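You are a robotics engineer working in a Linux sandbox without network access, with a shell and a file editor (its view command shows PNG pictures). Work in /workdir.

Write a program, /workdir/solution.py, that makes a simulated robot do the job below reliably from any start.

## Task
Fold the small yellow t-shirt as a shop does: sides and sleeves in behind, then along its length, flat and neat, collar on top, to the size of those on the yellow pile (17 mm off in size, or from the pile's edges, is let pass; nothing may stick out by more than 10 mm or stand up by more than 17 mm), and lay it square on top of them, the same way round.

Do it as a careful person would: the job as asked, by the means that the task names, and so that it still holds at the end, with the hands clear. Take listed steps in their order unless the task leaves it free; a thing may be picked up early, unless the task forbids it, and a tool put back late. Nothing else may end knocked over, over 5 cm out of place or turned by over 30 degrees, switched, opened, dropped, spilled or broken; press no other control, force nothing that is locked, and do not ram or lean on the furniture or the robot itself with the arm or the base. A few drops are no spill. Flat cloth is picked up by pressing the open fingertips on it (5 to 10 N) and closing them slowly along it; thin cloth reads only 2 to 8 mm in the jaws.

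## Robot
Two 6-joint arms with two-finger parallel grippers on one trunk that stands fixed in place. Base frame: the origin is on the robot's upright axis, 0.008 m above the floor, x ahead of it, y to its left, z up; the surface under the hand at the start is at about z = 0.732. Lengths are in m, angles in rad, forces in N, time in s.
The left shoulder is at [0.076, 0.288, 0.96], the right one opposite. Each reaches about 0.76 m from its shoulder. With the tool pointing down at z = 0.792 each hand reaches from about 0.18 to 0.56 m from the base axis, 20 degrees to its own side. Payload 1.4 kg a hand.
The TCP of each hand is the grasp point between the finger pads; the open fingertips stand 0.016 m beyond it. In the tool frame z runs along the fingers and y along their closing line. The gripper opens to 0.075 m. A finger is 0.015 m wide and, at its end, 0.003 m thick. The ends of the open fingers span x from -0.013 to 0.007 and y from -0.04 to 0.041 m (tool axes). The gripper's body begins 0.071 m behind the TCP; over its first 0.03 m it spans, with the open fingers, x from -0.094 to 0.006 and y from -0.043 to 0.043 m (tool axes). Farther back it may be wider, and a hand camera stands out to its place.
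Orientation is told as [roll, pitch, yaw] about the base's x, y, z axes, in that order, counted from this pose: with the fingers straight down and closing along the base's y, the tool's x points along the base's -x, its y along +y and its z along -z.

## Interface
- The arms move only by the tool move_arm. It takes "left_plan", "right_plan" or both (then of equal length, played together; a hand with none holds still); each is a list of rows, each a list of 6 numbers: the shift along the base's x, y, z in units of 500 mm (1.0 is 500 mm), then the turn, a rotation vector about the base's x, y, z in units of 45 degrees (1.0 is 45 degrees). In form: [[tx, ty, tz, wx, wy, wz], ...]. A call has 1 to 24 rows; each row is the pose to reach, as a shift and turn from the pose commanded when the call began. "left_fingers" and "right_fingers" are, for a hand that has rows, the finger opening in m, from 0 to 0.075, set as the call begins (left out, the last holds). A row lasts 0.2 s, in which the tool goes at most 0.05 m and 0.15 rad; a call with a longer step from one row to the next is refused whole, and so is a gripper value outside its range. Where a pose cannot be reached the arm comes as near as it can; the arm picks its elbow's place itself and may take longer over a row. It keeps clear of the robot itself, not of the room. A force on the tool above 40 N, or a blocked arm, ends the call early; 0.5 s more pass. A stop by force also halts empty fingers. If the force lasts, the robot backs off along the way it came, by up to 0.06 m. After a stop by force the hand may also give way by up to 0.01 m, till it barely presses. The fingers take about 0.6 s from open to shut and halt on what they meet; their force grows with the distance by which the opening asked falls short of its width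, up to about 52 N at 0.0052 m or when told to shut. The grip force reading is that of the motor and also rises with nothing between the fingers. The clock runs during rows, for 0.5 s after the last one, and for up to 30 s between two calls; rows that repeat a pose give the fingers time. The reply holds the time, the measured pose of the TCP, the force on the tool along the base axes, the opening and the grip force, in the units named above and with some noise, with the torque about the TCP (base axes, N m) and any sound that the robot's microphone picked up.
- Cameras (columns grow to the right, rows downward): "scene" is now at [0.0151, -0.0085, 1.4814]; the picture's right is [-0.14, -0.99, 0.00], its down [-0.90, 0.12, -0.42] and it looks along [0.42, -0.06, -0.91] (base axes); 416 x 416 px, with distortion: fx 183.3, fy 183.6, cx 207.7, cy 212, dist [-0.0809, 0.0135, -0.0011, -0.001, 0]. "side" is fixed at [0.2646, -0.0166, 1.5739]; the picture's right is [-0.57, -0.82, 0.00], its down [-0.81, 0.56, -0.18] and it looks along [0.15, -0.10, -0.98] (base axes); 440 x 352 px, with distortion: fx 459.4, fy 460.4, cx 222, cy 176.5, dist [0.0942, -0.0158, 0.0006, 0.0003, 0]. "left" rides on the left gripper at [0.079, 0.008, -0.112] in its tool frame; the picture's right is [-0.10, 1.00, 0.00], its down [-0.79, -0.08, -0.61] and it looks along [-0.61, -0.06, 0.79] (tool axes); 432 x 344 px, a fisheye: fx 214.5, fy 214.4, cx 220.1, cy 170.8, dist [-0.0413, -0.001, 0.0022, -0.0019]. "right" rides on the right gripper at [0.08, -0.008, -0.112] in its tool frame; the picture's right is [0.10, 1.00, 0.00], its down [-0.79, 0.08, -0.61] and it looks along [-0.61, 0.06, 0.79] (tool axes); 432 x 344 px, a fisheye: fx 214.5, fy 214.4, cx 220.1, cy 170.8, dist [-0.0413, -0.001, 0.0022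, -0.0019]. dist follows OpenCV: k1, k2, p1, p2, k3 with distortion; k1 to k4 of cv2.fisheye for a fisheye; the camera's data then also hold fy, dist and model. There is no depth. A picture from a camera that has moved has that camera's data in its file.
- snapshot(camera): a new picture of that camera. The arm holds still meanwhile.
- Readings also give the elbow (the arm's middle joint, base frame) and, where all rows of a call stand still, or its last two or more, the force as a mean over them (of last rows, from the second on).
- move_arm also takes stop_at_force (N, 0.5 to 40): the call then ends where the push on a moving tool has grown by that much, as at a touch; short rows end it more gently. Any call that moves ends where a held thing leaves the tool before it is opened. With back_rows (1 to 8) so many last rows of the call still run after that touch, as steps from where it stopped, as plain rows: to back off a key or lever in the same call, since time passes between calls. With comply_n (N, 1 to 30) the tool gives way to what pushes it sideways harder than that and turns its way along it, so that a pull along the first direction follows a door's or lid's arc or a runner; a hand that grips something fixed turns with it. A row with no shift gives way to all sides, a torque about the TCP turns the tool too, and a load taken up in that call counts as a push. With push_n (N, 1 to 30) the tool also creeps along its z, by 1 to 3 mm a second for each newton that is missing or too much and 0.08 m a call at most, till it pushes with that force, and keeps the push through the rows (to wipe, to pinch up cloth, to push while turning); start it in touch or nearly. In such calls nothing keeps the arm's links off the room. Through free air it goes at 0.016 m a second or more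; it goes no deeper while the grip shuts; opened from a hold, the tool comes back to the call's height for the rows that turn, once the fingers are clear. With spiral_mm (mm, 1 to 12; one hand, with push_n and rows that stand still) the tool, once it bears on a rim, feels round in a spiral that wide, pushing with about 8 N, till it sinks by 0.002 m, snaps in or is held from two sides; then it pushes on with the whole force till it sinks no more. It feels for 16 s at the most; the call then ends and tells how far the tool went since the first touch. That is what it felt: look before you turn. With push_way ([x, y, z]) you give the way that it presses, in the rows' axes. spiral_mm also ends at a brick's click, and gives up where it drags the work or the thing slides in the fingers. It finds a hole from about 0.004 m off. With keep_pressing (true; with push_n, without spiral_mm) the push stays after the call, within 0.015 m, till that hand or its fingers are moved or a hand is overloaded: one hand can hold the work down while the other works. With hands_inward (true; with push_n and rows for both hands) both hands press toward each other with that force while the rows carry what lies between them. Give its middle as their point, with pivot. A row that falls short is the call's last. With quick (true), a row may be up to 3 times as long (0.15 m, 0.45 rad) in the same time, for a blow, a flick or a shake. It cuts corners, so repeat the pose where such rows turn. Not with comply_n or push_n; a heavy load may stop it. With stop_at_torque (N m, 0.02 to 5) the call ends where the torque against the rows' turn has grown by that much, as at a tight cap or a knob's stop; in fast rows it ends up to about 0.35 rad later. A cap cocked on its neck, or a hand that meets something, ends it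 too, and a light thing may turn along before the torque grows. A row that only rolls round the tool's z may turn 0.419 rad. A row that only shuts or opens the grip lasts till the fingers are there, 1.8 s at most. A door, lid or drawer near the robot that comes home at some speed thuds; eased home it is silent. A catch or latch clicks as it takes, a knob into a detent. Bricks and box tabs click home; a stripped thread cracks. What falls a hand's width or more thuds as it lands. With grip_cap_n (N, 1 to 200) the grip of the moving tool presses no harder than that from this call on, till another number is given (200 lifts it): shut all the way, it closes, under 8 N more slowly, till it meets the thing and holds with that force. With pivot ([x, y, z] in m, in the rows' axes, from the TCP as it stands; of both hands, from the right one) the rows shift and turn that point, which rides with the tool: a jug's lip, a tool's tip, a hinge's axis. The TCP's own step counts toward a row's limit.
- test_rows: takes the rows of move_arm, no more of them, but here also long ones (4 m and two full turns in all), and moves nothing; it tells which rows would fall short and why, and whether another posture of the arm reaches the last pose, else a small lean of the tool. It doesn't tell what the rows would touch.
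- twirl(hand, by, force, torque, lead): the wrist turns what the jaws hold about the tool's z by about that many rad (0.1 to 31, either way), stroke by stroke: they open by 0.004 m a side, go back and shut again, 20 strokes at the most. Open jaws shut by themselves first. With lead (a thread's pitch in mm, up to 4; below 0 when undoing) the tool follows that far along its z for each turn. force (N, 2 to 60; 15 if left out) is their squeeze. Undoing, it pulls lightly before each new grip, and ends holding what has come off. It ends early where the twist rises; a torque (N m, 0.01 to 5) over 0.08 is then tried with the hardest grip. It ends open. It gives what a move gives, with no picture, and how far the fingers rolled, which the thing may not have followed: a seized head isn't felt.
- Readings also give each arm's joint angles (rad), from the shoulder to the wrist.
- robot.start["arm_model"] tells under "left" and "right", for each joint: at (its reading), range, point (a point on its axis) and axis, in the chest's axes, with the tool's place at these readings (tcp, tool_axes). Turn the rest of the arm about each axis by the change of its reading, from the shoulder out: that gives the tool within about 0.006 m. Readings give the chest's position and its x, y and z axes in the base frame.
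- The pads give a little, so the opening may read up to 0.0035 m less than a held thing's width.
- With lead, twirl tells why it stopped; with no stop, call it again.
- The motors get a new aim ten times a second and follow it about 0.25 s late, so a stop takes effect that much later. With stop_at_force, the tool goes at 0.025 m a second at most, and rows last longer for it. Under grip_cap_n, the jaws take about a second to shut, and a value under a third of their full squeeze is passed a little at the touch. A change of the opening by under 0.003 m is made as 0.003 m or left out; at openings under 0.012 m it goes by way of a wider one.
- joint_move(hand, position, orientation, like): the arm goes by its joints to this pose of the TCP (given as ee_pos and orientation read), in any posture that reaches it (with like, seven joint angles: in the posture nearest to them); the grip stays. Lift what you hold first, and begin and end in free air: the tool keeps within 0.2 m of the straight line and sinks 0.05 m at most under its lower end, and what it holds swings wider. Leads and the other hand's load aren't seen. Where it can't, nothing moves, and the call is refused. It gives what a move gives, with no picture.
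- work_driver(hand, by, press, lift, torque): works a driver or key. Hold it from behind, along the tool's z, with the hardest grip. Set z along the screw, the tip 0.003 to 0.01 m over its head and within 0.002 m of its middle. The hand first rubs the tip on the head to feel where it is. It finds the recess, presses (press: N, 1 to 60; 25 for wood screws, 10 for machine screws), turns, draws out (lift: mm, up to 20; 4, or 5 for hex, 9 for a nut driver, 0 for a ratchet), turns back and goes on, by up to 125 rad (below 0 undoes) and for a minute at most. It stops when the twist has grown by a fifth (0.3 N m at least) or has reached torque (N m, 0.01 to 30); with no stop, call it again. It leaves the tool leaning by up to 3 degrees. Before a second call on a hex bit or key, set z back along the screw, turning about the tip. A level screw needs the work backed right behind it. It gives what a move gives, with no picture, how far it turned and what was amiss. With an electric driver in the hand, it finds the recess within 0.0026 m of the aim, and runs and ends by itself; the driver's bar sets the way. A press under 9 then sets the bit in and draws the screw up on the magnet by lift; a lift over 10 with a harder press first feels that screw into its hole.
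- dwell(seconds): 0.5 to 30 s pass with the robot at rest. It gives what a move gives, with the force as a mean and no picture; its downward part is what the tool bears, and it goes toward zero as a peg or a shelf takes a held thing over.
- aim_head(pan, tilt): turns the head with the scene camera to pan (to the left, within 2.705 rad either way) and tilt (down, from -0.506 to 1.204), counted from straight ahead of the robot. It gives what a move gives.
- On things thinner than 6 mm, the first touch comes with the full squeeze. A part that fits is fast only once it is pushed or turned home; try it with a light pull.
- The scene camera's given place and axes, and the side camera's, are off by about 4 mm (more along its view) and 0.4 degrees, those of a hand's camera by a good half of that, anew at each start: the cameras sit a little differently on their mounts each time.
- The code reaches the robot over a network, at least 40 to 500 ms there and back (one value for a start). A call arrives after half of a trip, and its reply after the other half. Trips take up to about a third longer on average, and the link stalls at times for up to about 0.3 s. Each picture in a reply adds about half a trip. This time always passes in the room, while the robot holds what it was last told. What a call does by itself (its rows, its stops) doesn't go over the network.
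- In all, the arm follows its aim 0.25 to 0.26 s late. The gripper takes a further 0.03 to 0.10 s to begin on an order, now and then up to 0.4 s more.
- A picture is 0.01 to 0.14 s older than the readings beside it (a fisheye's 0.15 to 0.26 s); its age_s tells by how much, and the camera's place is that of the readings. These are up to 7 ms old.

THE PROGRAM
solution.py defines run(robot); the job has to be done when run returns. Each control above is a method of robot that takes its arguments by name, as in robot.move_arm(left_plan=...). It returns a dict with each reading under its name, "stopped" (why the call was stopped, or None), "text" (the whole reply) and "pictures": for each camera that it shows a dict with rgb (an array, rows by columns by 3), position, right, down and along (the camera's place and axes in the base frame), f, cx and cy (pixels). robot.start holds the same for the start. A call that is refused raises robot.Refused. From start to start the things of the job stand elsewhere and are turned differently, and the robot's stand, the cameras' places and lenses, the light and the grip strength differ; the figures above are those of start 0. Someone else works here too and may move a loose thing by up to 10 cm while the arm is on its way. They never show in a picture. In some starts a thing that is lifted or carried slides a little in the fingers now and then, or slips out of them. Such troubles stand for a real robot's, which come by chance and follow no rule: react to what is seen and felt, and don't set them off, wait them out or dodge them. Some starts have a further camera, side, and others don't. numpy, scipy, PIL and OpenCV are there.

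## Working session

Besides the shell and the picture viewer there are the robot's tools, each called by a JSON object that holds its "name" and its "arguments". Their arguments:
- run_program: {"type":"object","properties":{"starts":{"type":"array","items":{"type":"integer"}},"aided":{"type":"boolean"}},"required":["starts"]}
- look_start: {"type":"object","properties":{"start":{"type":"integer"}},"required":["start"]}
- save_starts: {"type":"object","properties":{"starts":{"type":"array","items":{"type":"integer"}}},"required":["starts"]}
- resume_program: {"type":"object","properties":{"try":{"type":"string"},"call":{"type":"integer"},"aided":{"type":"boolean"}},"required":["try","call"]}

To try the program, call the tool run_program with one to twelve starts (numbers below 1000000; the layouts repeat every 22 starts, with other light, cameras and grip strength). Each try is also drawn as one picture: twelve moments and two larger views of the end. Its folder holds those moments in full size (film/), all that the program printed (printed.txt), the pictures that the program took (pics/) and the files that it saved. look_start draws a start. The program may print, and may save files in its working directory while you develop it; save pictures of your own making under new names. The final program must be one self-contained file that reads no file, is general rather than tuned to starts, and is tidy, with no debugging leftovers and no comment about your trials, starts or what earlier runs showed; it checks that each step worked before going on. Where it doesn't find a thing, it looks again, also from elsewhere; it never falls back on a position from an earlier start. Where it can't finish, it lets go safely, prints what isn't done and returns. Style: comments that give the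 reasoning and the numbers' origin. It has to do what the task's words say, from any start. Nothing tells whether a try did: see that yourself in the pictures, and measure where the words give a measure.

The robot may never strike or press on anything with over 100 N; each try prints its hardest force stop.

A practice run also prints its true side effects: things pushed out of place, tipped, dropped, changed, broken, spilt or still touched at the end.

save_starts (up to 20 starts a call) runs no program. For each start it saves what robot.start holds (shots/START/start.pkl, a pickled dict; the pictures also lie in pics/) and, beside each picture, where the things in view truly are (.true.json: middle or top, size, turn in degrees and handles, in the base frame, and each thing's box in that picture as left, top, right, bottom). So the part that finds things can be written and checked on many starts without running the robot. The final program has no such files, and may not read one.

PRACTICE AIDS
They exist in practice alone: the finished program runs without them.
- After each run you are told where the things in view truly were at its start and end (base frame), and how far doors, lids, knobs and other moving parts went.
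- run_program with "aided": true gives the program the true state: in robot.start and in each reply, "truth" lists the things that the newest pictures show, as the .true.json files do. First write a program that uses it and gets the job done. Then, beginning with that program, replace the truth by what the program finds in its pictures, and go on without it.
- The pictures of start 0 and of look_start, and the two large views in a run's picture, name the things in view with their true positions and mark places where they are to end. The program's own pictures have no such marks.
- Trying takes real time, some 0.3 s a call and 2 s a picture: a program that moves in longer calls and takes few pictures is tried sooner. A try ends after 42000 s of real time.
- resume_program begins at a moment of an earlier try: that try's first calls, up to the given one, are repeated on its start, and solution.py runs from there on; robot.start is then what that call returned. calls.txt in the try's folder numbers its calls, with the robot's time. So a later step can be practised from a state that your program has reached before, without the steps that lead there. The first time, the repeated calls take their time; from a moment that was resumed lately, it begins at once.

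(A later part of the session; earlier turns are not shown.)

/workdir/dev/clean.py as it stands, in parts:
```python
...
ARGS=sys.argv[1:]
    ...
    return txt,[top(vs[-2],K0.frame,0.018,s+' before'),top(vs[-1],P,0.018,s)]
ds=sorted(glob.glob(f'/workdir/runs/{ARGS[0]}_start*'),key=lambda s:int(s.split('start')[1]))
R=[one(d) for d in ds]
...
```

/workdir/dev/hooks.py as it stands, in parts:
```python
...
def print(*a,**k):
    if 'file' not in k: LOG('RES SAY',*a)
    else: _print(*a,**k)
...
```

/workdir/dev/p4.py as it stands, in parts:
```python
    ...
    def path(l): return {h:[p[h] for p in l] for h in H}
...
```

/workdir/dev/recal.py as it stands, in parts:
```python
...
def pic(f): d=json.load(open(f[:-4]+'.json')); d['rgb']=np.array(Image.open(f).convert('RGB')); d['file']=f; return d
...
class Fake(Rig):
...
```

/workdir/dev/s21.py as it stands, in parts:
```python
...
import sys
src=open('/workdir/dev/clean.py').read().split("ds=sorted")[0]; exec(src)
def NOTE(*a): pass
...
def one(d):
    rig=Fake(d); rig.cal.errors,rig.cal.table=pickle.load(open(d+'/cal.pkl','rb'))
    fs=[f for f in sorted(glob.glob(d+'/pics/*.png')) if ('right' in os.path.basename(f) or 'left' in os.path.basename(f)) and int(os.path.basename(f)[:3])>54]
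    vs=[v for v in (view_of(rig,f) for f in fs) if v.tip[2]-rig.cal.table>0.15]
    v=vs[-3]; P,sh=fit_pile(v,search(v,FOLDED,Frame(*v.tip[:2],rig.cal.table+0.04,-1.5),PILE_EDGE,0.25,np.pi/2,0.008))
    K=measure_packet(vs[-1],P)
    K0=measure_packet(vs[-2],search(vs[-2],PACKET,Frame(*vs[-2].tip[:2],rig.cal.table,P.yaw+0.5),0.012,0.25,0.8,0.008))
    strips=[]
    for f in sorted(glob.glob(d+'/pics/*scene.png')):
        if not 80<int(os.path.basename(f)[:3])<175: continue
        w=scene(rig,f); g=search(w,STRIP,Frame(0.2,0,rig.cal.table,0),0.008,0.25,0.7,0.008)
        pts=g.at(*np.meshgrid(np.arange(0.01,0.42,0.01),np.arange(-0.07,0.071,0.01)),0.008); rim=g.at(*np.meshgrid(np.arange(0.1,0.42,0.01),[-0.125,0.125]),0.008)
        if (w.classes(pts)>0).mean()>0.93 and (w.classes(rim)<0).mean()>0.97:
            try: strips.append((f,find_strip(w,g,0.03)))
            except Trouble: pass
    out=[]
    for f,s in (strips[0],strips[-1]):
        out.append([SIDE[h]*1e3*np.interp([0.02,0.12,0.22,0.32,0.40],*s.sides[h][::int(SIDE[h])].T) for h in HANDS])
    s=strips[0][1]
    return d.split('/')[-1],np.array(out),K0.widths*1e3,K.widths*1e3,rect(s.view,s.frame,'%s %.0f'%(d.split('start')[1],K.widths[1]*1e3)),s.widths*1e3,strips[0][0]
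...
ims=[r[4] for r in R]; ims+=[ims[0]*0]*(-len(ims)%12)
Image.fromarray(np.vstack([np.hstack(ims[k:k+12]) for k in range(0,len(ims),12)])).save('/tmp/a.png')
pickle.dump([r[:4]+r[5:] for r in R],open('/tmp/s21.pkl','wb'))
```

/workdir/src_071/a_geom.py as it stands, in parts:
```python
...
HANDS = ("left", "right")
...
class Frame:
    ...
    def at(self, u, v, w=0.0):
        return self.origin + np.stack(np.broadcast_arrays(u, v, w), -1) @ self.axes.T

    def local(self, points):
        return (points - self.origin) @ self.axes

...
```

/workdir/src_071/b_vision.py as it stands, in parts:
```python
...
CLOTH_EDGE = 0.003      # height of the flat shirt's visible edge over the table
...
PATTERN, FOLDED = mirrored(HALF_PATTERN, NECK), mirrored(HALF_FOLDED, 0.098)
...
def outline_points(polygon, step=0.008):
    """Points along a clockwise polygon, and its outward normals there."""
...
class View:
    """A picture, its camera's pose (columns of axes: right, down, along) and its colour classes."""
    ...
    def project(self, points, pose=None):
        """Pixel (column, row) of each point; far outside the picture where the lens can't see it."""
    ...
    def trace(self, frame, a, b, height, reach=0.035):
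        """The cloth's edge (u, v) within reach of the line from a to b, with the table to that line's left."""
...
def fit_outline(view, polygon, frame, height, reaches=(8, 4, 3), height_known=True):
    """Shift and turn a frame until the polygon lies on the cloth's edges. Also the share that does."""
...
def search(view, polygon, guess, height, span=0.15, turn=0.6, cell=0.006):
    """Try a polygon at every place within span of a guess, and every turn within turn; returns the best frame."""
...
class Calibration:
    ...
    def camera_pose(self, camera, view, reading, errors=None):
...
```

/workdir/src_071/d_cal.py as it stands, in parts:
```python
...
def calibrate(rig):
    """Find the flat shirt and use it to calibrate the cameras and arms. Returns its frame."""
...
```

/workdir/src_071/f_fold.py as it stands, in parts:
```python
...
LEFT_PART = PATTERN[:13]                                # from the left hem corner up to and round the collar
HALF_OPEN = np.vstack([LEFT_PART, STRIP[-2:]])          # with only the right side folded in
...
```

```bash
cd /workdir && cat src/c_rig.py src/d_cal.py src/e_hand.py
```

```text
# ---------------------------------------------------------------------------
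# Moving the arms
# ---------------------------------------------------------------------------

OPEN = 0.075
# Swung out to the sides, the arms hide neither the shirt nor the pile from the head.
PARK = {"left": np.array([1.15, 0.15, 1.65, 1.3, 0.0, 0.0]), "right": np.array([-1.45, 0.15, 1.65, 1.3, 0.0, 0.0])}
# The robot refuses poses that bring a hand near the beam that carries its arms. Fitted to test_rows'
# answers, to 5 mm: the beam's middle and half sizes, and the hand as balls (tool x, y, z, radius)
# for the camera, the motor, the two finger roots and the two fingertips.
BEAM_MIDDLE, BEAM_HALF = np.array([0.0, 0.0, 0.824]), np.array([0.147, 0.424, 0.033])
HAND_BALLS = np.array([[0.085, 0.0, -0.12, 0.03], [-0.08, 0.0, -0.072, 0.06],
                       [-0.005, 0.028, -0.061, 0.033], [-0.005, -0.028, -0.061, 0.033],
                       [-0.004, 0.016, -0.006, 0.031], [-0.004, -0.016, -0.006, 0.031]])


def aim(yaw, pitch=0.0, lean=0.0):
    """Tool axes with the camera behind and the jaws closing across the heading yaw.

    pitch swings the fingers from straight down toward that heading, lean toward its left.
    """
    return rot_z(yaw) @ rot_x(lean) @ rot_y(-pitch) @ DOWN


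class Rig:
    """The robot, moved by true fingertip poses (position, tool axes)."""

    def __init__(self, robot):
        self.robot, self.reply, self.cal = robot, robot.start, Calibration()
        self.asked, self.pile, self.facing = {}, None, None
        self.resync()

    def reading(self, hand):
        turn = Rotation.from_euler("xyz", self.reply[hand + "_orientation"]).as_matrix()
        return np.array(self.reply[hand + "_ee_pos"], float), turn @ DOWN

    def gap(self, hand):
        return self.reply[hand + "_finger_gap"]

    def resync(self, hands=HANDS):
        """Rows count from the commanded pose, which stops and pushing change; at rest in free air it is the reading."""
        self.asked.update({hand: self.reading(hand) for hand in hands})

    def tip(self, hand):
        tcp, axes = self.cal.true_pose(hand, *self.reading(hand))
        return tcp + axes @ TIP, axes

    def look(self, camera="scene"):
        view = View(self.robot.snapshot(camera=camera)["pictures"][camera])
        view.pose = self.cal.camera_pose(camera, view, self.reading(camera) if camera in HANDS else None)
        return view

    def face(self, point):
        """Turn the head to a point; the head is 0.74 m above the table."""
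        self.facing, tilt = point, np.arctan2(0.74, np.hypot(point[0], point[1]))
        self.reply = self.robot.aim_head(pan=float(np.arctan2(point[1], point[0])), tilt=float(min(tilt, 1.2)))

    def rows(self, hand, poses):
        (tcp, axes), turn, rows = self.asked[hand], np.zeros(3), []
        for p, a in poses:
            # Past half a turn, the rotation vector has to go on growing instead of jumping to the short way round.
            short = rot_vector(a @ axes.T)
            turn = min((short, short - 2 * np.pi * unit(short)), key=lambda v: np.linalg.norm(v - turn))
            rows.append(np.append((p - tcp) / 0.5, turn / (np.pi / 4)).tolist())
        return rows

    def rehearse(self, path):
        """Have the robot check a list of {hand: pose}; it also knows about its trunk and the other arm."""
        call = {}
        for hand in path[0]:
            poses = [self.cal.command(hand, *path[k][hand]) for k in np.linspace(0, len(path) - 1, 18).astype(int)]
            way = np.linspace(inverse(hand, *self.asked[hand])[0], inverse(hand, *poses[0])[0], 8)[1:-1]
            call[hand + "_plan"] = self.rows(hand, [forward(hand, q)[1:] for q in way] + poses)
        answer = self.robot.test_rows(**call)["text"]
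        if "short by" in answer:
            NOTE("rehearsal", answer[:100])
            raise Trouble(answer)

    def play(self, paths, fingers=None, **options):
        """Run lists of commanded TCP poses, 24 rows to a call. Returns why it stopped, or None."""
        count = max(map(len, paths.values()))
        for first in range(0, count, 24):
            call = dict(options)
            for hand, path in paths.items():
                call[hand + "_plan"] = self.rows(hand, (path + path[-1:] * (count - len(path)))[first:first + 24])
                if fingers is not None and first == 0:
                    call[hand + "_fingers"] = float(fingers)
            self.reply = self.robot.move_arm(**call)
            self.asked.update({hand: path[:first + 24][-1] for hand, path in paths.items()})
            # A row that falls short also ends the call, but is told under a name of its own.
            short = [f"{key}: {value}" for key, value in self.reply.items()
                     if key != "text" and isinstance(value, str) and "short by" in value]
            if self.reply["stopped"] or short:
                self.resync(paths)
                return self.reply["stopped"] or short[0]
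        return None

    def follow(self, path, step=0.02, spin=0.14, fingers=None, rest=0, **options):
        """Lead the fingertips through a list of {hand: pose}, at most step metres and spin radians to a row."""
        corners = {hand: [self.asked[hand]] + [self.cal.command(hand, *poses[hand]) for poses in path]
                   for hand in path[0]}
        rows = {hand: [] for hand in corners}
        for k in range(len(path)):
            legs = {hand: (c[k + 1][0] - c[k][0], rot_vector(c[k + 1][1] @ c[k][1].T)) for hand, c in corners.items()}
            count = 1 + int(max(max(np.linalg.norm(shift) / step, np.linalg.norm(turn) / spin)
                                for shift, turn in legs.values()))
            for hand, (shift, turn) in legs.items():
                tcp, axes = corners[hand][k]
                rows[hand] += [(tcp + s * shift, rot(s * turn) @ axes) for s in np.arange(1, count + 1) / count]
        return self.play({hand: r + r[-1:] * rest for hand, r in rows.items()}, fingers, **options)

    def go(self, goals, **options):
        return self.follow([goals], **options)

    def stay(self, hands, rows=1, fingers=None, **options):
        return self.play({hand: [self.asked[hand]] * rows for hand in hands}, fingers, **options)

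    def progress(self, path):
        """The index of the {hand: pose} that the hands are nearest to."""
        def miss(hand, tip, axes):
            return np.linalg.norm(tip - self.tip(hand)[0]) + 0.1 * np.linalg.norm(axes - self.tip(hand)[1])

        return int(np.argmin([sum(miss(hand, *pose) for hand, pose in poses.items()) for poses in path]))

    def room(self, hand, tip, axes, clear=0.015):
        """How far a pose is from the joints' limits, the beam, the table and the pile; all above 0 if it will do."""
        tcp, asked = self.cal.command(hand, tip, axes)
        beam = box_distance(tcp + HAND_BALLS[:, :3] @ asked.T - BEAM_MIDDLE, BEAM_HALF) - HAND_BALLS[:, 3]
        # Of the hand's bulk only the camera comes low.
        camera = tip + axes @ (HAND_BALLS[0, :3] - TIP)
        low = camera[2] - self.cal.table
        if self.pile:
            low = min(low, box_distance(self.pile.local(camera) + 0.05 * UP, [0.12, 0.1, 0.05]))
        return np.concatenate([inverse(hand, tcp, asked)[1] - 0.1, 10 * (beam - 0.005),
                               [10 * (low - HAND_BALLS[0, 3] - clear)]])

    def ease(self, hand, tip, angles, give, clear=0.015):
        """The pose nearest to aim(*angles) that the arm can take; each angle may be off by its give."""
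        def axes(x):
            return aim(*(angles + x * give))

        def room(x):
            return self.room(hand, tip, axes(x), clear)

        x = np.zeros(3)
        if room(x).min() < 0 and distance(hand, tip) < 0.78:
            x = minimize(lambda x: x @ x, x, method="SLSQP", bounds=[(-1, 1)] * 3,
                         constraints={"type": "ineq", "fun": room}, options={"maxiter": 25}).x
        if room(x).min() < -0.005:
            raise Trouble(f"the {hand} hand can't reach {tip.round(2)}")
        return tip, axes(x)

    def swing(self, goals, fingers=None):
        """Go through free air to these joint angles, evenly in all joints, so that no limit is met on the way."""
        starts = {hand: inverse(hand, *self.asked[hand])[0] for hand in goals}
        for count in range(1, 80):
            paths = {hand: [forward(hand, q)[1:] for q in np.linspace(starts[hand], goal, count + 1)]
                     for hand, goal in goals.items()}
            if all(np.linalg.norm(b[0] - a[0]) < 0.045 and np.linalg.norm(rot_vector(b[1] @ a[1].T)) < 0.14
                   for path in paths.values() for a, b in zip(path, path[1:])):
                break
        stopped = self.play({hand: path[1:] + path[-1:] for hand, path in paths.items()}, fingers)
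        if stopped:
            raise Trouble("an arm was stopped on its way: " + stopped)

    def travel(self, goals, fingers=None):
        self.swing({hand: inverse(hand, *self.cal.command(hand, *pose))[0] for hand, pose in goals.items()}, fingers)

    def park(self, hands=HANDS):
        away = [hand for hand in hands if np.linalg.norm(self.asked[hand][0] - forward(hand, PARK[hand])[1]) > 0.02]
        if away:
            self.swing({hand: PARK[hand] for hand in away})


# ---------------------------------------------------------------------------
# Finding the shirt and the pile
# ---------------------------------------------------------------------------

# Where the head looks for things, in this order: ahead, then to both sides.
GLANCES = [(0.45, 0.0), (0.4, -0.3), (0.4, 0.3), (0.2, -0.5), (0.2, 0.5)]
# Swing from the shirt's bearing, reach, height, pitch, lean and roll: spread over the poses of the work.
CALIBRATION_POSES = [(0.2, 0.40, 0.20, 0.15, 0.0, 0.0), (0.4, 0.52, 0.11, 0.45, 0.1, 0.6),
                     (0.3, 0.33, 0.11, 0.1, -0.3, 1.1), (0.0, 0.42, 0.10, 0.1, 0.2, 0.2),
                     (0.0, 0.58, 0.12, 0.55, 0.1, -0.4), (-0.45, 0.47, 0.11, 0.1, 0.1, -1.1),
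                     (-0.3, 0.30, 0.11, 0.45, 0.2, -1.0), (0.1, 0.26, 0.15, 0.4, -0.1, 0.0)]
# How far a hand's yaw, pitch and lean may be off where the arm can't take the pose asked.
FREE = np.array([0.5, 0.8, 1.3])        # in the air
LOOSE = np.array([0.6, 0.6, 0.5])       # with cloth in the jaws
LEVEL = np.array([0.4, 0.6, 0.01])      # at a pinch, where both fingertips must touch
EXACT = np.array([0.02, 0.75, 0.02])    # sliding cloth, which turns with the hand
STEADY = np.array([0.15, 0.06, 0.08])   # aiming the hand's camera


def first_plan(planner, options):
    """The plan for the first option that the arms can carry out."""
    trouble = Trouble("there is no room to work in")
    for option in options:
        try:
            return planner(option)
        except Trouble as why:
            trouble = why
    raise trouble


def find_flat_shirt(rig):
    for glance in GLANCES:
        rig.face(glance)
        view = rig.look()
        guess = search(view, PATTERN, Frame(0.2, 0.0, rig.cal.table, 0.0), CLOTH_EDGE, 0.7, np.pi, 0.008)
        # Before calibration the table may seem 2 cm nearer or farther, so the shape is judged at a free size.
        if fit_outline(view, PATTERN, guess, CLOTH_EDGE, height_known=False)[1] > 0.5:
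            return fit_outline(view, PATTERN, guess, CLOTH_EDGE)[0]
    raise Trouble("no flat yellow shirt was found")


def calibrate(rig):
    """Find the flat shirt and use it to calibrate the cameras and arms. Returns its frame."""
    def shoot(camera):
        view = rig.look(camera)
        reading = rig.reading(camera) if camera in HANDS else None
        edges = cal.match(view, shirt)
        if edges is not None:
            shots.append((camera, view, reading, edges))
            if reading:
                cal.note_fingertips(camera, view, reading)
        return view

    for _ in range(3):
        cal = rig.cal = Calibration()
        shirt = find_flat_shirt(rig)
        middle, shots = shirt.at(0.23, 0.0), []
        for aside in (-0.45, 0.25, -0.1):
            rig.face(middle + [0.0, aside, 0.0])
            before = shoot("scene")
        for hand in HANDS:
            side = SIDE[hand]
            for k, (swing, reach, height, pitch, lean, roll) in enumerate(CALIBRATION_POSES):
                arm = Frame(*shoulder(hand)[:2], cal.table, bearing(hand, middle) + side * swing)
                axes = aim(arm.yaw, pitch, side * lean) @ rot_z(side * roll)
                # A pose too close to the beam is taken farther out, or not at all.
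                tips = [tip for tip in arm.at(reach + np.array([0.0, 0.04, 0.08]), 0.0, height)
                        if rig.room(hand, tip, axes).min() > -0.05]
                if tips:
                    rig.travel({hand: (tips[0], axes)})
                    shoot(hand)
                if k == 0:      # the first pose is high; the low ones need the arm's worst error known
                    shirt = cal.solve(shots, shirt)[0]
            rig.park([hand])
        shirt, misfit = cal.solve(shots, shirt)
        cameras, before.pose = [shot[0] for shot in shots], cal.camera_pose("scene", before, None)
        if misfit < 1.0 and min(map(cameras.count, HANDS)) >= 4 and not disturbed(before, rig.look(), cal.table):
            return shirt
    raise Trouble("the cameras and arms could not be calibrated")


def look_from_above(rig, thing):
    """A hand camera's picture from straight over a folded shirt, which shows its outline and not its sides."""
    def plan(option):
        back, hand, heading = option
        # So placed, the camera has the shirt's width just between the fingers and the picture's rim.
        # That stays so if, for want of reach, the hand is swung back about the shirt's near end.
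        end = Frame(*thing.origin, wrap(2 * thing.yaw) / 2).moved(-0.115, 0.0)
        tip = end.at(*rot_y(-back) @ [0.155, 0.02 * heading, 0.215])
        return {hand: rig.ease(hand, tip, (end.yaw + heading * np.pi / 2, -0.03, -(0.4 + back) * heading), STEADY)}

    goal = first_plan(plan, [(back, hand, heading * SIDE[hand]) for back in np.arange(0.0, 0.9, 0.15)
                             for hand in by_nearness(thing.origin) for heading in (1, -1)])
    rig.travel(goal, fingers=OPEN)
    view = rig.look(*goal)
    view.warmth[:] = 1.0        # nothing hides the cloth from here: all that isn't yellow lies beyond its edge
    rig.park()
    return view


def fit_pile(view, guess):
    """The top shirt's frame and the share of its outline seen. Its size in the picture tells its height."""
    places = [search(view, FOLDED, guess.moved(0, 0, k * np.pi / 2), PILE_EDGE, 0.12, 0.8, 0.004) for k in range(4)]
    fits = [fit_outline(view, FOLDED, place, PILE_EDGE, (16, 8, 4), height_known=False) for place in places]
    return max(fits, key=lambda fit: fit[1])


def find_pile(rig):
    """Find the pile with the head, near where it was if that is known, and measure it from above."""
    facing, tries = rig.facing, [(rig.pile.origin, 0.12)] if rig.pile else []
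    for spot, span in tries + [(glance, 0.4) for glance in GLANCES[1:]]:
        rig.face(spot)
        # From the head the pile's top and sides are one patch, which is centred at about half its height.
        guess = search(rig.look(), FOLDED, Frame(*spot[:2], rig.cal.table, 0.0), 0.02, span, np.pi / 2, 0.008)
        guess = guess.moved(0, 0, w=0.04)
        try:
            pile, share = fit_pile(look_from_above(rig, guess), guess)
        except Trouble:
            continue
        NOTE("pile", share * 100, (rig.pile.local(pile.origin) if rig.pile else pile.origin) * 1e3, np.degrees(pile.yaw))
        if share > 0.78 and 0.015 < pile.origin[2] - rig.cal.table < 0.1:
            rig.pile = pile
            rig.face(facing)
            return
    raise Trouble("the yellow pile was not found")


def look_for(rig, spot, locate):
    """locate(view, span) on a picture from the head; failing that, with the head turned and over a wider span."""
    def attempt(aside):
        if aside is not None:
            rig.face(spot + [0.0, aside, 0.0])
        view = rig.look()
        # Between the pile's rim and its print, no table should show.
        if np.mean(view.classes(rig.pile.at(*outline_points(0.8 * FOLDED)[0].T, PILE_EDGE)) < 0) > 0.2:
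            print("The pile has been moved; looking for it again.")
            find_pile(rig)
            view = rig.look()
        return locate(view, 0.15 if aside is None else 0.22)

    return first_plan(attempt, (None, 0.0, 0.25, -0.25))


# ---------------------------------------------------------------------------
# Handling cloth
# ---------------------------------------------------------------------------

TRIES = 6
PRESS = {"push_n": 5, "push_way": [0, 0, -1]}       # with the joints' friction that makes 7 to 10 N
SHOVE = {"push_n": 4, "push_way": [0, 0, -1]}
SWIFT = {"step": 0.14, "spin": 0.42, "quick": True}     # one row for each pose of a path
# Under friction the soft joints trail their command, and two slanted hands slip toward each other, by this much.
SHOVE_LAG, SHOVE_SPREAD = 0.008, 0.009
# From a shoulder: how far the arm is still bent enough to press, how far it carries cloth, and how far out
# the middle of a folded shirt may lie if the fingers press on its near side.
PRESS_REACH, CARRY_REACH, SLIDE_REACH = 0.63, 0.675, 0.73


def holding(rig, hands, least=0.0008):
    """Two layers of this cloth read 1.5 mm in the jaws, empty jaws 0."""
    return all(rig.gap(hand) > least for hand in hands)


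def rise(rig, goals):
    """Lift the hands after a press. That has lowered their command, to about 8 mm under what they bore on."""
    def note_height(under):
        for hand in goals:
            tcp, axes = rig.asked[hand]
            rig.asked[hand] = np.append(tcp[:2], rig.reading(hand)[0][2] - under), axes

    note_height(0.008)
    rig.go(goals, step=0.015)
    note_height(0.0)


def approach(rig, view, over, opening):
    """Bring the hands over the cloth; False if things no longer lie as in the picture that was planned on."""
    rig.travel(over, fingers=opening)
    if disturbed(view, rig.look(), rig.cal.table):
        print("Something has been moved; looking again.")
        rig.park()
        return False
    return True


def pinch(rig, view, over, down, lifted, opening, least=0.0013):
    """Press the open fingertips on the cloth, close them and lift it a little.

    Returns the heights at which the hands bore on it; None, with the arms parked, if they got no hold.
    """
    if not approach(rig, view, over, opening):
        return None
    rig.go(down)
    rig.stay(down, 5, **PRESS)
    rig.stay(down, 3, fingers=0.0, **PRESS)
    heights = np.array([rig.tip(hand)[0][2] - rig.cal.table for hand in down])
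    NOTE("gap", *[rig.gap(h) * 1e3 for h in down], heights * 1e3)
    if holding(rig, down, least):
        rise(rig, lifted)
        if holding(rig, down, least):
            return heights
    print("A pinch missed; looking again.")
    rig.stay(down, fingers=opening)
    rise(rig, over)
    rig.park()
    return None


def carry(rig, path, **options):
    """Follow a path with cloth in the jaws; False if it was stopped or the cloth has slipped out."""
    stopped = rig.follow(path, **options)
    if stopped or not holding(rig, path[0]):
        print("Carrying the cloth failed:", stopped or "the jaws are empty")
        return False
    return True


def release(rig, poses, way, opening=0.022):
    """Pinched cloth stands up as a pleat, so the fingers open only a little and wipe it flat, out over its edge.

    poses(way, up) gives the hands' poses so far along that wipe and so far above it.
    """
    path = first_plan(lambda way: [poses(way, 0.0), poses(way, 0.03)], np.linspace(way, 0.0, 4))
    rig.stay(path[0], fingers=opening)
    rig.follow(path, step=0.012)


def raised(rig, hands):
    """The hands' poses 7 cm straight above where they are."""
    goals = {}
    for hand in hands:
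        tip, axes = rig.tip(hand)
        yaw, lean, dip = Rotation.from_matrix(axes @ DOWN).as_euler("ZXY")
        goals[hand] = rig.ease(hand, tip + 0.07 * UP, (yaw, -dip, lean), FREE)
    return goals


def let_go(rig, hands):
    """Open the jaws where they are, which is never more than a hand's width up, and park the arms."""
    rig.stay(hands, 2, fingers=0.04)
    rig.go(raised(rig, hands))
    rig.park()


def pile_distance(rig, frame, outline):
    return box_distance(rig.pile.local(frame.at(*outline_points(outline, 0.02)[0].T))[:, :2], [0.105, 0.09]).min()


def overhang_gauge(view, table):
    """A function that tells how far points lie beyond what this picture shows of the table and the cloth on it."""
    grid = Frame(0, -1.0, table, 0).at(0.005 * np.arange(220)[:, None], 0.005 * np.arange(360))
    seen = view.classes(grid)
    cloth = cv2.morphologyEx(np.uint8(seen == 1), cv2.MORPH_CLOSE, np.ones((15, 15)))      # with its print
    unknown = np.uint8(seen == 0) & (1 - cv2.dilate(cloth, np.ones((5, 5))))
    beyond = 0.005 * cv2.distanceTransform(unknown, cv2.DIST_L2, 3)
    return lambda points: View.sample(beyond, points[:, 1::-1] / 0.005 + [200, 0], 1.0).max()


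def plan_shove(rig, start, goal, spots):
    """Steps (frame, poses) that slide cloth to a goal under fingertips at spots {hand: (u, v, heading, pitch)}."""
    def poses(frame, height, give, spread=0.0):
        return {hand: rig.ease(hand, frame.at(u, v + SIDE[hand] * spread * pitch, height),
                               (frame.yaw + heading, pitch, 0.0), give)
                for hand, (u, v, heading, pitch) in spots.items()}

    shift, turn = (goal.origin - start.origin) * [1, 1, 0], goal.yaw - start.yaw
    shift, count = shift + SHOVE_LAG * unit(shift), 6 + int(abs(turn) / 0.12)
    frames = [Frame(*(start.origin + s * shift), start.yaw + s * turn) for s in np.linspace(0, 1, count)]
    # The last step is tried first, since it is the likeliest to be out of reach.
    steps = [(frame, poses(frame, 0.015, EXACT, SHOVE_SPREAD * (frame is not frames[0]))) for frame in frames[::-1]]
    steps = [(start, poses(start, 0.08, LOOSE))] + steps[::-1]
    rig.rehearse([step[1] for step in steps])
    return steps


def shove(rig, view, steps):
    """Cloth grips the fingertips and itself better than the table, so under a light press it slides as one piece.

    Returns the frame that the hands have got it to.
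    """
    frames, (over, down, *path) = zip(*steps)
    if not approach(rig, view, over, OPEN):
        return frames[0]
    stopped = rig.go(down) or rig.stay(down, 7, **SHOVE) or rig.follow(path, step=0.015, rest=1, **SHOVE)
    if stopped:
        print("Sliding the shirt ended early:", stopped)
    reached = rig.progress([over, down] + path)
    rise(rig, raised(rig, down))
    rig.park()
    return frames[reached]


def bring_within_reach(rig, view, shirt, outline, reach, overhang):
    """Slide the shirt with both hands, no farther than needed, to where reach(frame) raises no Trouble.

    Returns its new frame, or None if the shirt can stay. overhang is how far it may leave the bare table.
    """
    def plan(place):
        if pile_distance(rig, place, outline) < 0.02:
            raise Trouble("the pile is in the way")
        for u, v in ((0.0, 0.0), (0.015, 0.01), (0.015, -0.01)):        # a shove may fall short by so much
            reach(place.moved(u, v))
        ways = [unit(shirt.local(place.at(0.22, 0.0))[:2] - [0.22, 0.0]), (-1.0, 0.0)]
        return first_plan(lambda spots: plan_shove(rig, shirt, place, spots),
                          [stance(middle, *way) for way in ways for middle in (0.22, 0.19, 0.25, 0.16)])

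    def stance(middle, du, dv):
        # Cloth wrinkles where it is pushed or left to trail far, so the hands stand abreast, ahead of its middle.
        # They lean in from the sides, so that they fit next to each other. No fingertip may be beyond the hem:
        # on the bare table it would jam.
        return {hand: (max(0.075, middle + 0.06 * du + 0.11 * side * dv),
                       outline[0, 1] * (0.3 * dv + 0.7 * side * abs(du)), -side * np.pi / 2, 0.65)
                for hand, side in SIDE.items()}

    def cost(place):
        points = place.at(*rim.T)
        return np.linalg.norm(points - shirt.at(*rim.T), axis=1).max() + 3 * max(0.0, beyond(points) - overhang)

    try:
        reach(shirt)
        return None
    except Trouble:
        rim, beyond = outline_points(outline, 0.03)[0], overhang_gauge(view, rig.cal.table)
    places = [shirt.moved(u, v, turn) for u in np.arange(-0.24, 0.11, 0.01) for v in np.arange(-0.24, 0.25, 0.02)
              for turn in (0.0, -shirt.yaw / 2, -shirt.yaw)]
    steps = first_plan(plan, sorted(places, key=cost))
    NOTE("shove", shirt.local(steps[-1][0].origin)[:2] * 1e3, np.degrees(steps[-1][0].yaw - shirt.yaw), steps[-1][0].origin[:2] * 1e3)
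    return shove(rig, view, steps)
```

```bash
cd /workdir && cat > dev/s22.py <<'E'
"""s22.py RUN_START...: rectified scene pictures of the side folds"""
import sys
src=open('/workdir/dev/clean.py').read().split("ds=sorted")[0]; exec(src)
def NOTE(*a): pass
def scene(rig,f):
    w=View(pic(f)); w.pose=rig.cal.camera_pose('scene',w,None); return w
def rect(v,F,label,h=0.004):
    q=0.0024; g=0.52-np.arange(230)*q; hh=0.3-np.arange(250)*q
    uv=v.project(F.at(g[:,None],hh,h)).astype(np.float32); a=cv2.remap(v.lens['rgb'],uv[...,0],uv[...,1],2).astype(np.float32); a*=190/np.percentile(a[...,0],90)
    y=a.mean(2); a=(a+2*(cv2.GaussianBlur(y,(0,0),1)-cv2.GaussianBlur(y,(0,0),6))[...,None]).clip(0,255).astype(np.uint8)
    for u,w in outline_points(PATTERN,0.016)[0]: a[int((0.52-u)/q),int((0.3-w)/q)]=(0,0,255)
    cv2.putText(a,label,(3,12),0,0.4,(255,0,255)); return a
rows=[]
np.set_printoptions(precision=1,suppress=True,linewidth=200)
for a in ARGS:
    d='/workdir/runs/'+a.replace('_','_start'); rig=Fake(d); S=calibrate(rig); s=a.split('_')[1]
    print(a,'mid',S.at(0.2245,0)*1e3,np.degrees(S.yaw),'scene',rig.cal.errors['scene']*1e3)
    for h in HANDS: print('   ',h,rig.cal.errors[h]*1e3)
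    t=f'/workdir/shots/{s}/pics/000_scene.true.json'
    if os.path.exists(t): print('   ',[x for x in (lambda j:j if isinstance(j,list) else list(j.values())[0])(json.load(open(t))) if 'small' in str(x)])
    fs=[f for f in sorted(glob.glob(d+'/pics/*scene.png')) if int(os.path.basename(f)[:3])>56]
    ims=[]
    for f in fs[:13]:
        w=scene(rig,f); ims.append(rect(w,S,s+' '+f[-13:-10]))
    ims+=[ims[0]*0]
    rows+= [np.hstack(ims[:7]),np.hstack(ims[7:])]
Image.fromarray(np.vstack(rows)).save('/tmp/a.png')
E
python3 dev/s22.py 071_776767 070_505368 067_892597
```

```text
071_776767 mid [478.8 -61.3 726.8] -17.78212241144688 scene [-1.1 -2.6 -9.  -4.6  3.6  1.3]
    left [ -3.1  -2.8  -0.8  -7.5   3.    0.8 -24.2  -3.5  -0.2  13.9  -4.6  19.2   5.7 -16.3 -76.5 -33.8  48.9  23.6]
    right [  2.1  -0.1  -0.4  -5.5  -0.4   3.7  23.4  -0.6  -5.6  10.6 -18.8   8.5  21.6  11.1  77.1 -19.6   0.1  11.3]Traceback (most recent call last):
  File "/workdir/dev/s22.py", line 20, in <module>
    if os.path.exists(t): print('   ',[x for x in (lambda j:j if isinstance(j,list) else list(j.values())[0])(json.load(open(t))) if 'small' in str(x)])
                                                  ~~~~~~~~~~~~~~~~~~~~~~~~~~~~~~~~~~~~~~~~~~~~~~~~~~~~~~~~~~~^^^^^^^^^^^^^^^^^^^^
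TypeError: 'float' object is not iterable
```

```bash
cd /workdir && head -c 900 shots/776767/pics/000_scene.true.json; sed -i "s/    if os.path.exists(t): print.*/    if os.path.exists(t): print('   ',str([x for x in json.load(open(t))['things'] if 'small' in str(x)])[:260])/" dev/s22.py; python3 dev/s22.py 071_776767 070_505368 067_892597
```

```text
{"time_s": 0.0, "things": [{"name": "small yellow t-shirt", "centre": [0.483, -0.062, 0.734], "corners": [[0.211, -0.15, 0.733], [0.515, -0.337, 0.734], [0.669, 0.144, 0.734], [0.313, 0.167, 0.734]], "top_z": 0.74, "own_corners": [[0.211, -0.15, 0.733], [0.313, 0.167, 0.734], [0.669, 0.144, 0.734], [0.515, -0.337, 0.734]], "lies_open": 1.0, "neck": [0.676, -0.124, 0.733], "box": [148, 141, 266, 254]}, {"name": "folded yellow t-shirt", "centre": [0.396, -0.555, 0.763], "size": [0.189, 0.229, 0.021], "yaw": -128.0, "tilt": 0, "foot_top_z": [0.752, 0.773], "box": [305, 155, 355, 215]}, {"name": "folded yellow t-shirt", "centre": [0.405, -0.553, 0.742], "size": [0.189, 0.229, 0.021], "yaw": -131.0, "tilt": 0, "foot_top_z": [0.729, 0.754], "box": [301, 157, 345, 216]}]}071_776767 mid [478.8 -61.3 726.8] -17.78212241144688 scene [-1.1 -2.6 -9.  -4.6  3.6  1.3]
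    left [ -3.1  -2.8  -0.8  -7.5   3.    0.8 -24.2  -3.5  -0.2  13.9  -4.6  19.2   5.7 -16.3 -76.5 -33.8  48.9  23.6]
    right [  2.1  -0.1  -0.4  -5.5  -0.4   3.7  23.4  -0.6  -5.6  10.6 -18.8   8.5  21.6  11.1  77.1 -19.6   0.1  11.3]
    [{'name': 'small yellow t-shirt', 'centre': [0.483, -0.062, 0.734], 'corners': [[0.211, -0.15, 0.733], [0.515, -0.337, 0.734], [0.669, 0.144, 0.734], [0.313, 0.167, 0.734]], 'top_z': 0.74, 'own_corners': [[0.211, -0.15, 0.733], [0.313, 0.167, 0.734], [0.669, 0
070_505368 mid [565.7 145.  731.4] 9.09573345835008 scene [-0.7 -2.7 -3.7 -4.2  0.6  0.5]
    left [ -2.6  -0.    5.2  -4.3   4.4   2.5  -3.1   1.5  -2.4   3.6 -11.1   1.6  10.8   4.9 -28.6 -12.5 -21.4  12.3]
    right [ -2.8   1.6   2.9   0.8  -1.6  -0.5 -13.8   2.1  -0.2  -3.5 -19.2  -3.6  25.1  -0.2 -59.8  -6.4   6.8  11.8]
    [{'name': 'small yellow t-shirt', 'centre': [0.57, 0.146, 0.74], 'corners': [[0.315, 0.274, 0.74], [0.367, -0.055, 0.739], [0.722, -0.085, 0.74], [0.643, 0.413, 0.74]], 'top_z': 0.746, 'own_corners': [[0.367, -0.055, 0.739], [0.315, 0.274, 0.74], [0.643, 0.413
067_892597 mid [478.5 -61.6 734.5] -17.817577474670518 scene [-0.4 -1.7  4.6 -3.6  5.   5.1]
    left [ -2.1  -2.6  -4.2  -8.1   2.9   0.6 -25.1  -3.8   0.   11.8  -2.7  20.2   5.4 -14.9 -78.2 -35.7  56.   25.7]
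    right [  2.1  -0.6  -4.   -2.4  -3.3   1.1  22.1  -0.6  -3.5  11.1 -18.3   8.   24.7  11.7  74.5 -22.8  -1.1  12.8]
    [{'name': 'small yellow t-shirt', 'centre': [0.483, -0.062, 0.741], 'corners': [[0.211, -0.15, 0.741], [0.515, -0.337, 0.742], [0.669, 0.144, 0.742], [0.313, 0.167, 0.741]], 'top_z': 0.747, 'own_corners': [[0.211, -0.15, 0.741], [0.313, 0.167, 0.741], [0.669, 
```

View /tmp/a.png

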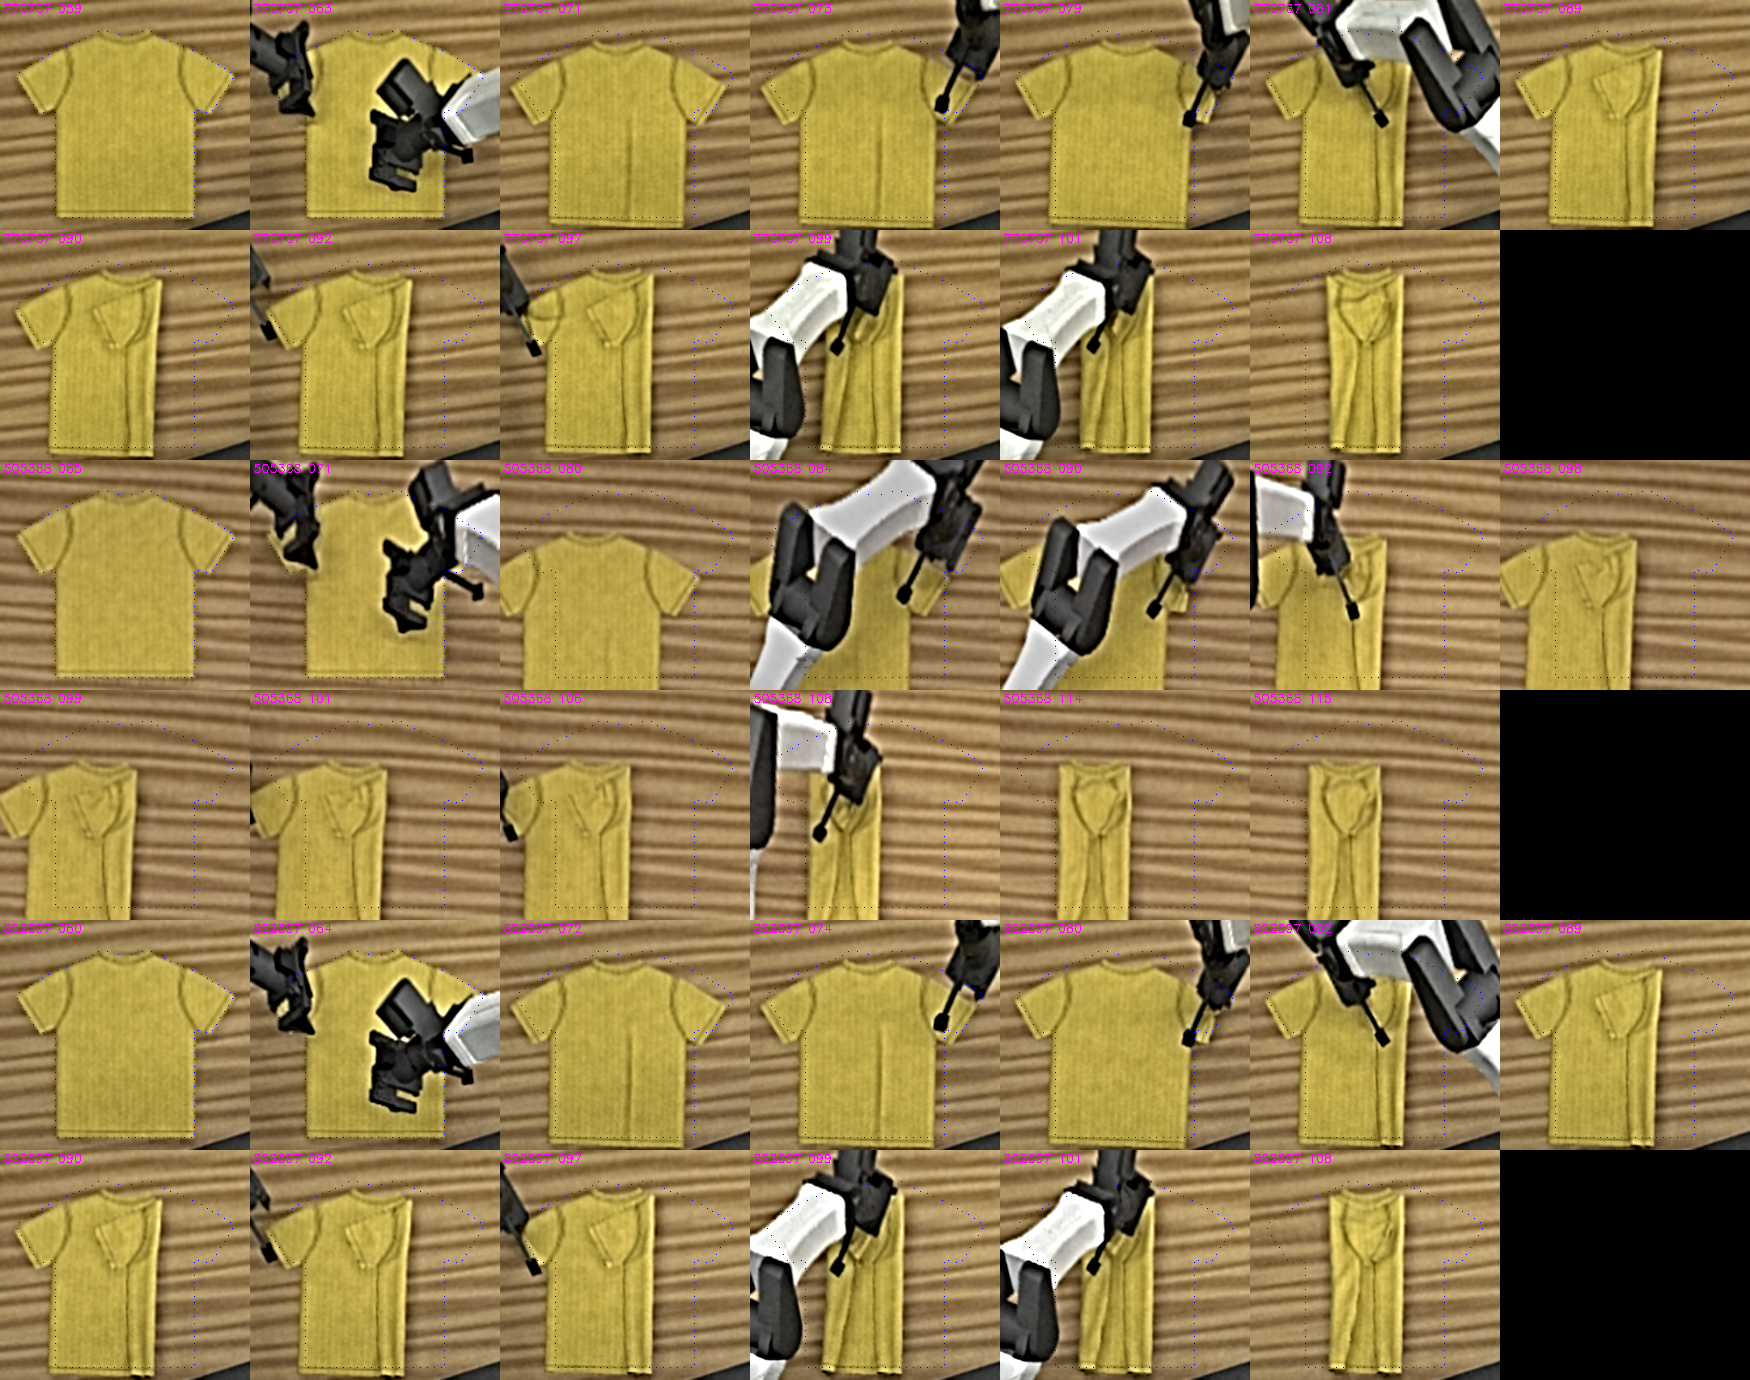

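```bash
cd /workdir && cat > dev/s23.py <<'E'
import sys
src=open('/workdir/dev/clean.py').read().split("ds=sorted")[0]; exec(src)
def NOTE(*a): pass
def scene(rig,f):
    w=View(pic(f)); w.pose=rig.cal.camera_pose('scene',w,None); return w
def rect(v,F,label,h=0.004):
    q=0.0012; g=0.5-np.arange(290)*q; hh=0.36-np.arange(400)*q
    uv=v.project(F.at(g[:,None],hh,h)).astype(np.float32); a=cv2.remap(v.lens['rgb'],uv[...,0],uv[...,1],2).astype(np.float32); a*=190/np.percentile(a[...,0],90)
    y=a.mean(2); a=(a+2*(cv2.GaussianBlur(y,(0,0),1)-cv2.GaussianBlur(y,(0,0),8))[...,None]).clip(0,255).astype(np.uint8)
    for u,w in outline_points(PATTERN,0.008)[0]: cv2.circle(a,(int((0.36-w)/q),int((0.5-u)/q)),1,(0,0,255),-1)
    cv2.putText(a,label,(3,12),0,0.4,(255,0,255)); return a
rows=[]
for a,ks in (('071_776767',(92,97,101,108)),('067_892597',(92,97,101,108))):
    d='/workdir/runs/'+a.replace('_','_start'); rig=Fake(d); S=calibrate(rig)
    w=scene(rig,d+'/pics/090_scene.png'); S=fit_outline(w,LEFT_PART,search(w,HALF_OPEN,S,CLOTH_EDGE),CLOTH_EDGE)[0]
    rows.append(np.hstack([rect(scene(rig,d+'/pics/%03d_scene.png'%k),S,a+' %d'%k) for k in ks]))
    folded=w.trace(S,(0.41,-0.09),(0.01,-0.09),CLOTH_EDGE)[::6]; outline=np.vstack([LEFT_PART,folded,folded[-1:]*[0,1]])
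    S2,sh=fit_outline(scene(rig,d+'/pics/097_scene.png'),outline,S,CLOTH_EDGE); print(S.local(S2.at(0.33,0))*1e3,np.degrees(S2.yaw-S.yaw),sh)
Image.fromarray(np.vstack(rows)).save('/tmp/a.png')
E
python3 dev/s23.py
```

```text
[338.90546789  13.79772153   0.        ] 1.316099185995147 0.6746987951807228
[337.09717119  11.35554071   0.        ] 1.0392957945292831 0.7228915662650602
```

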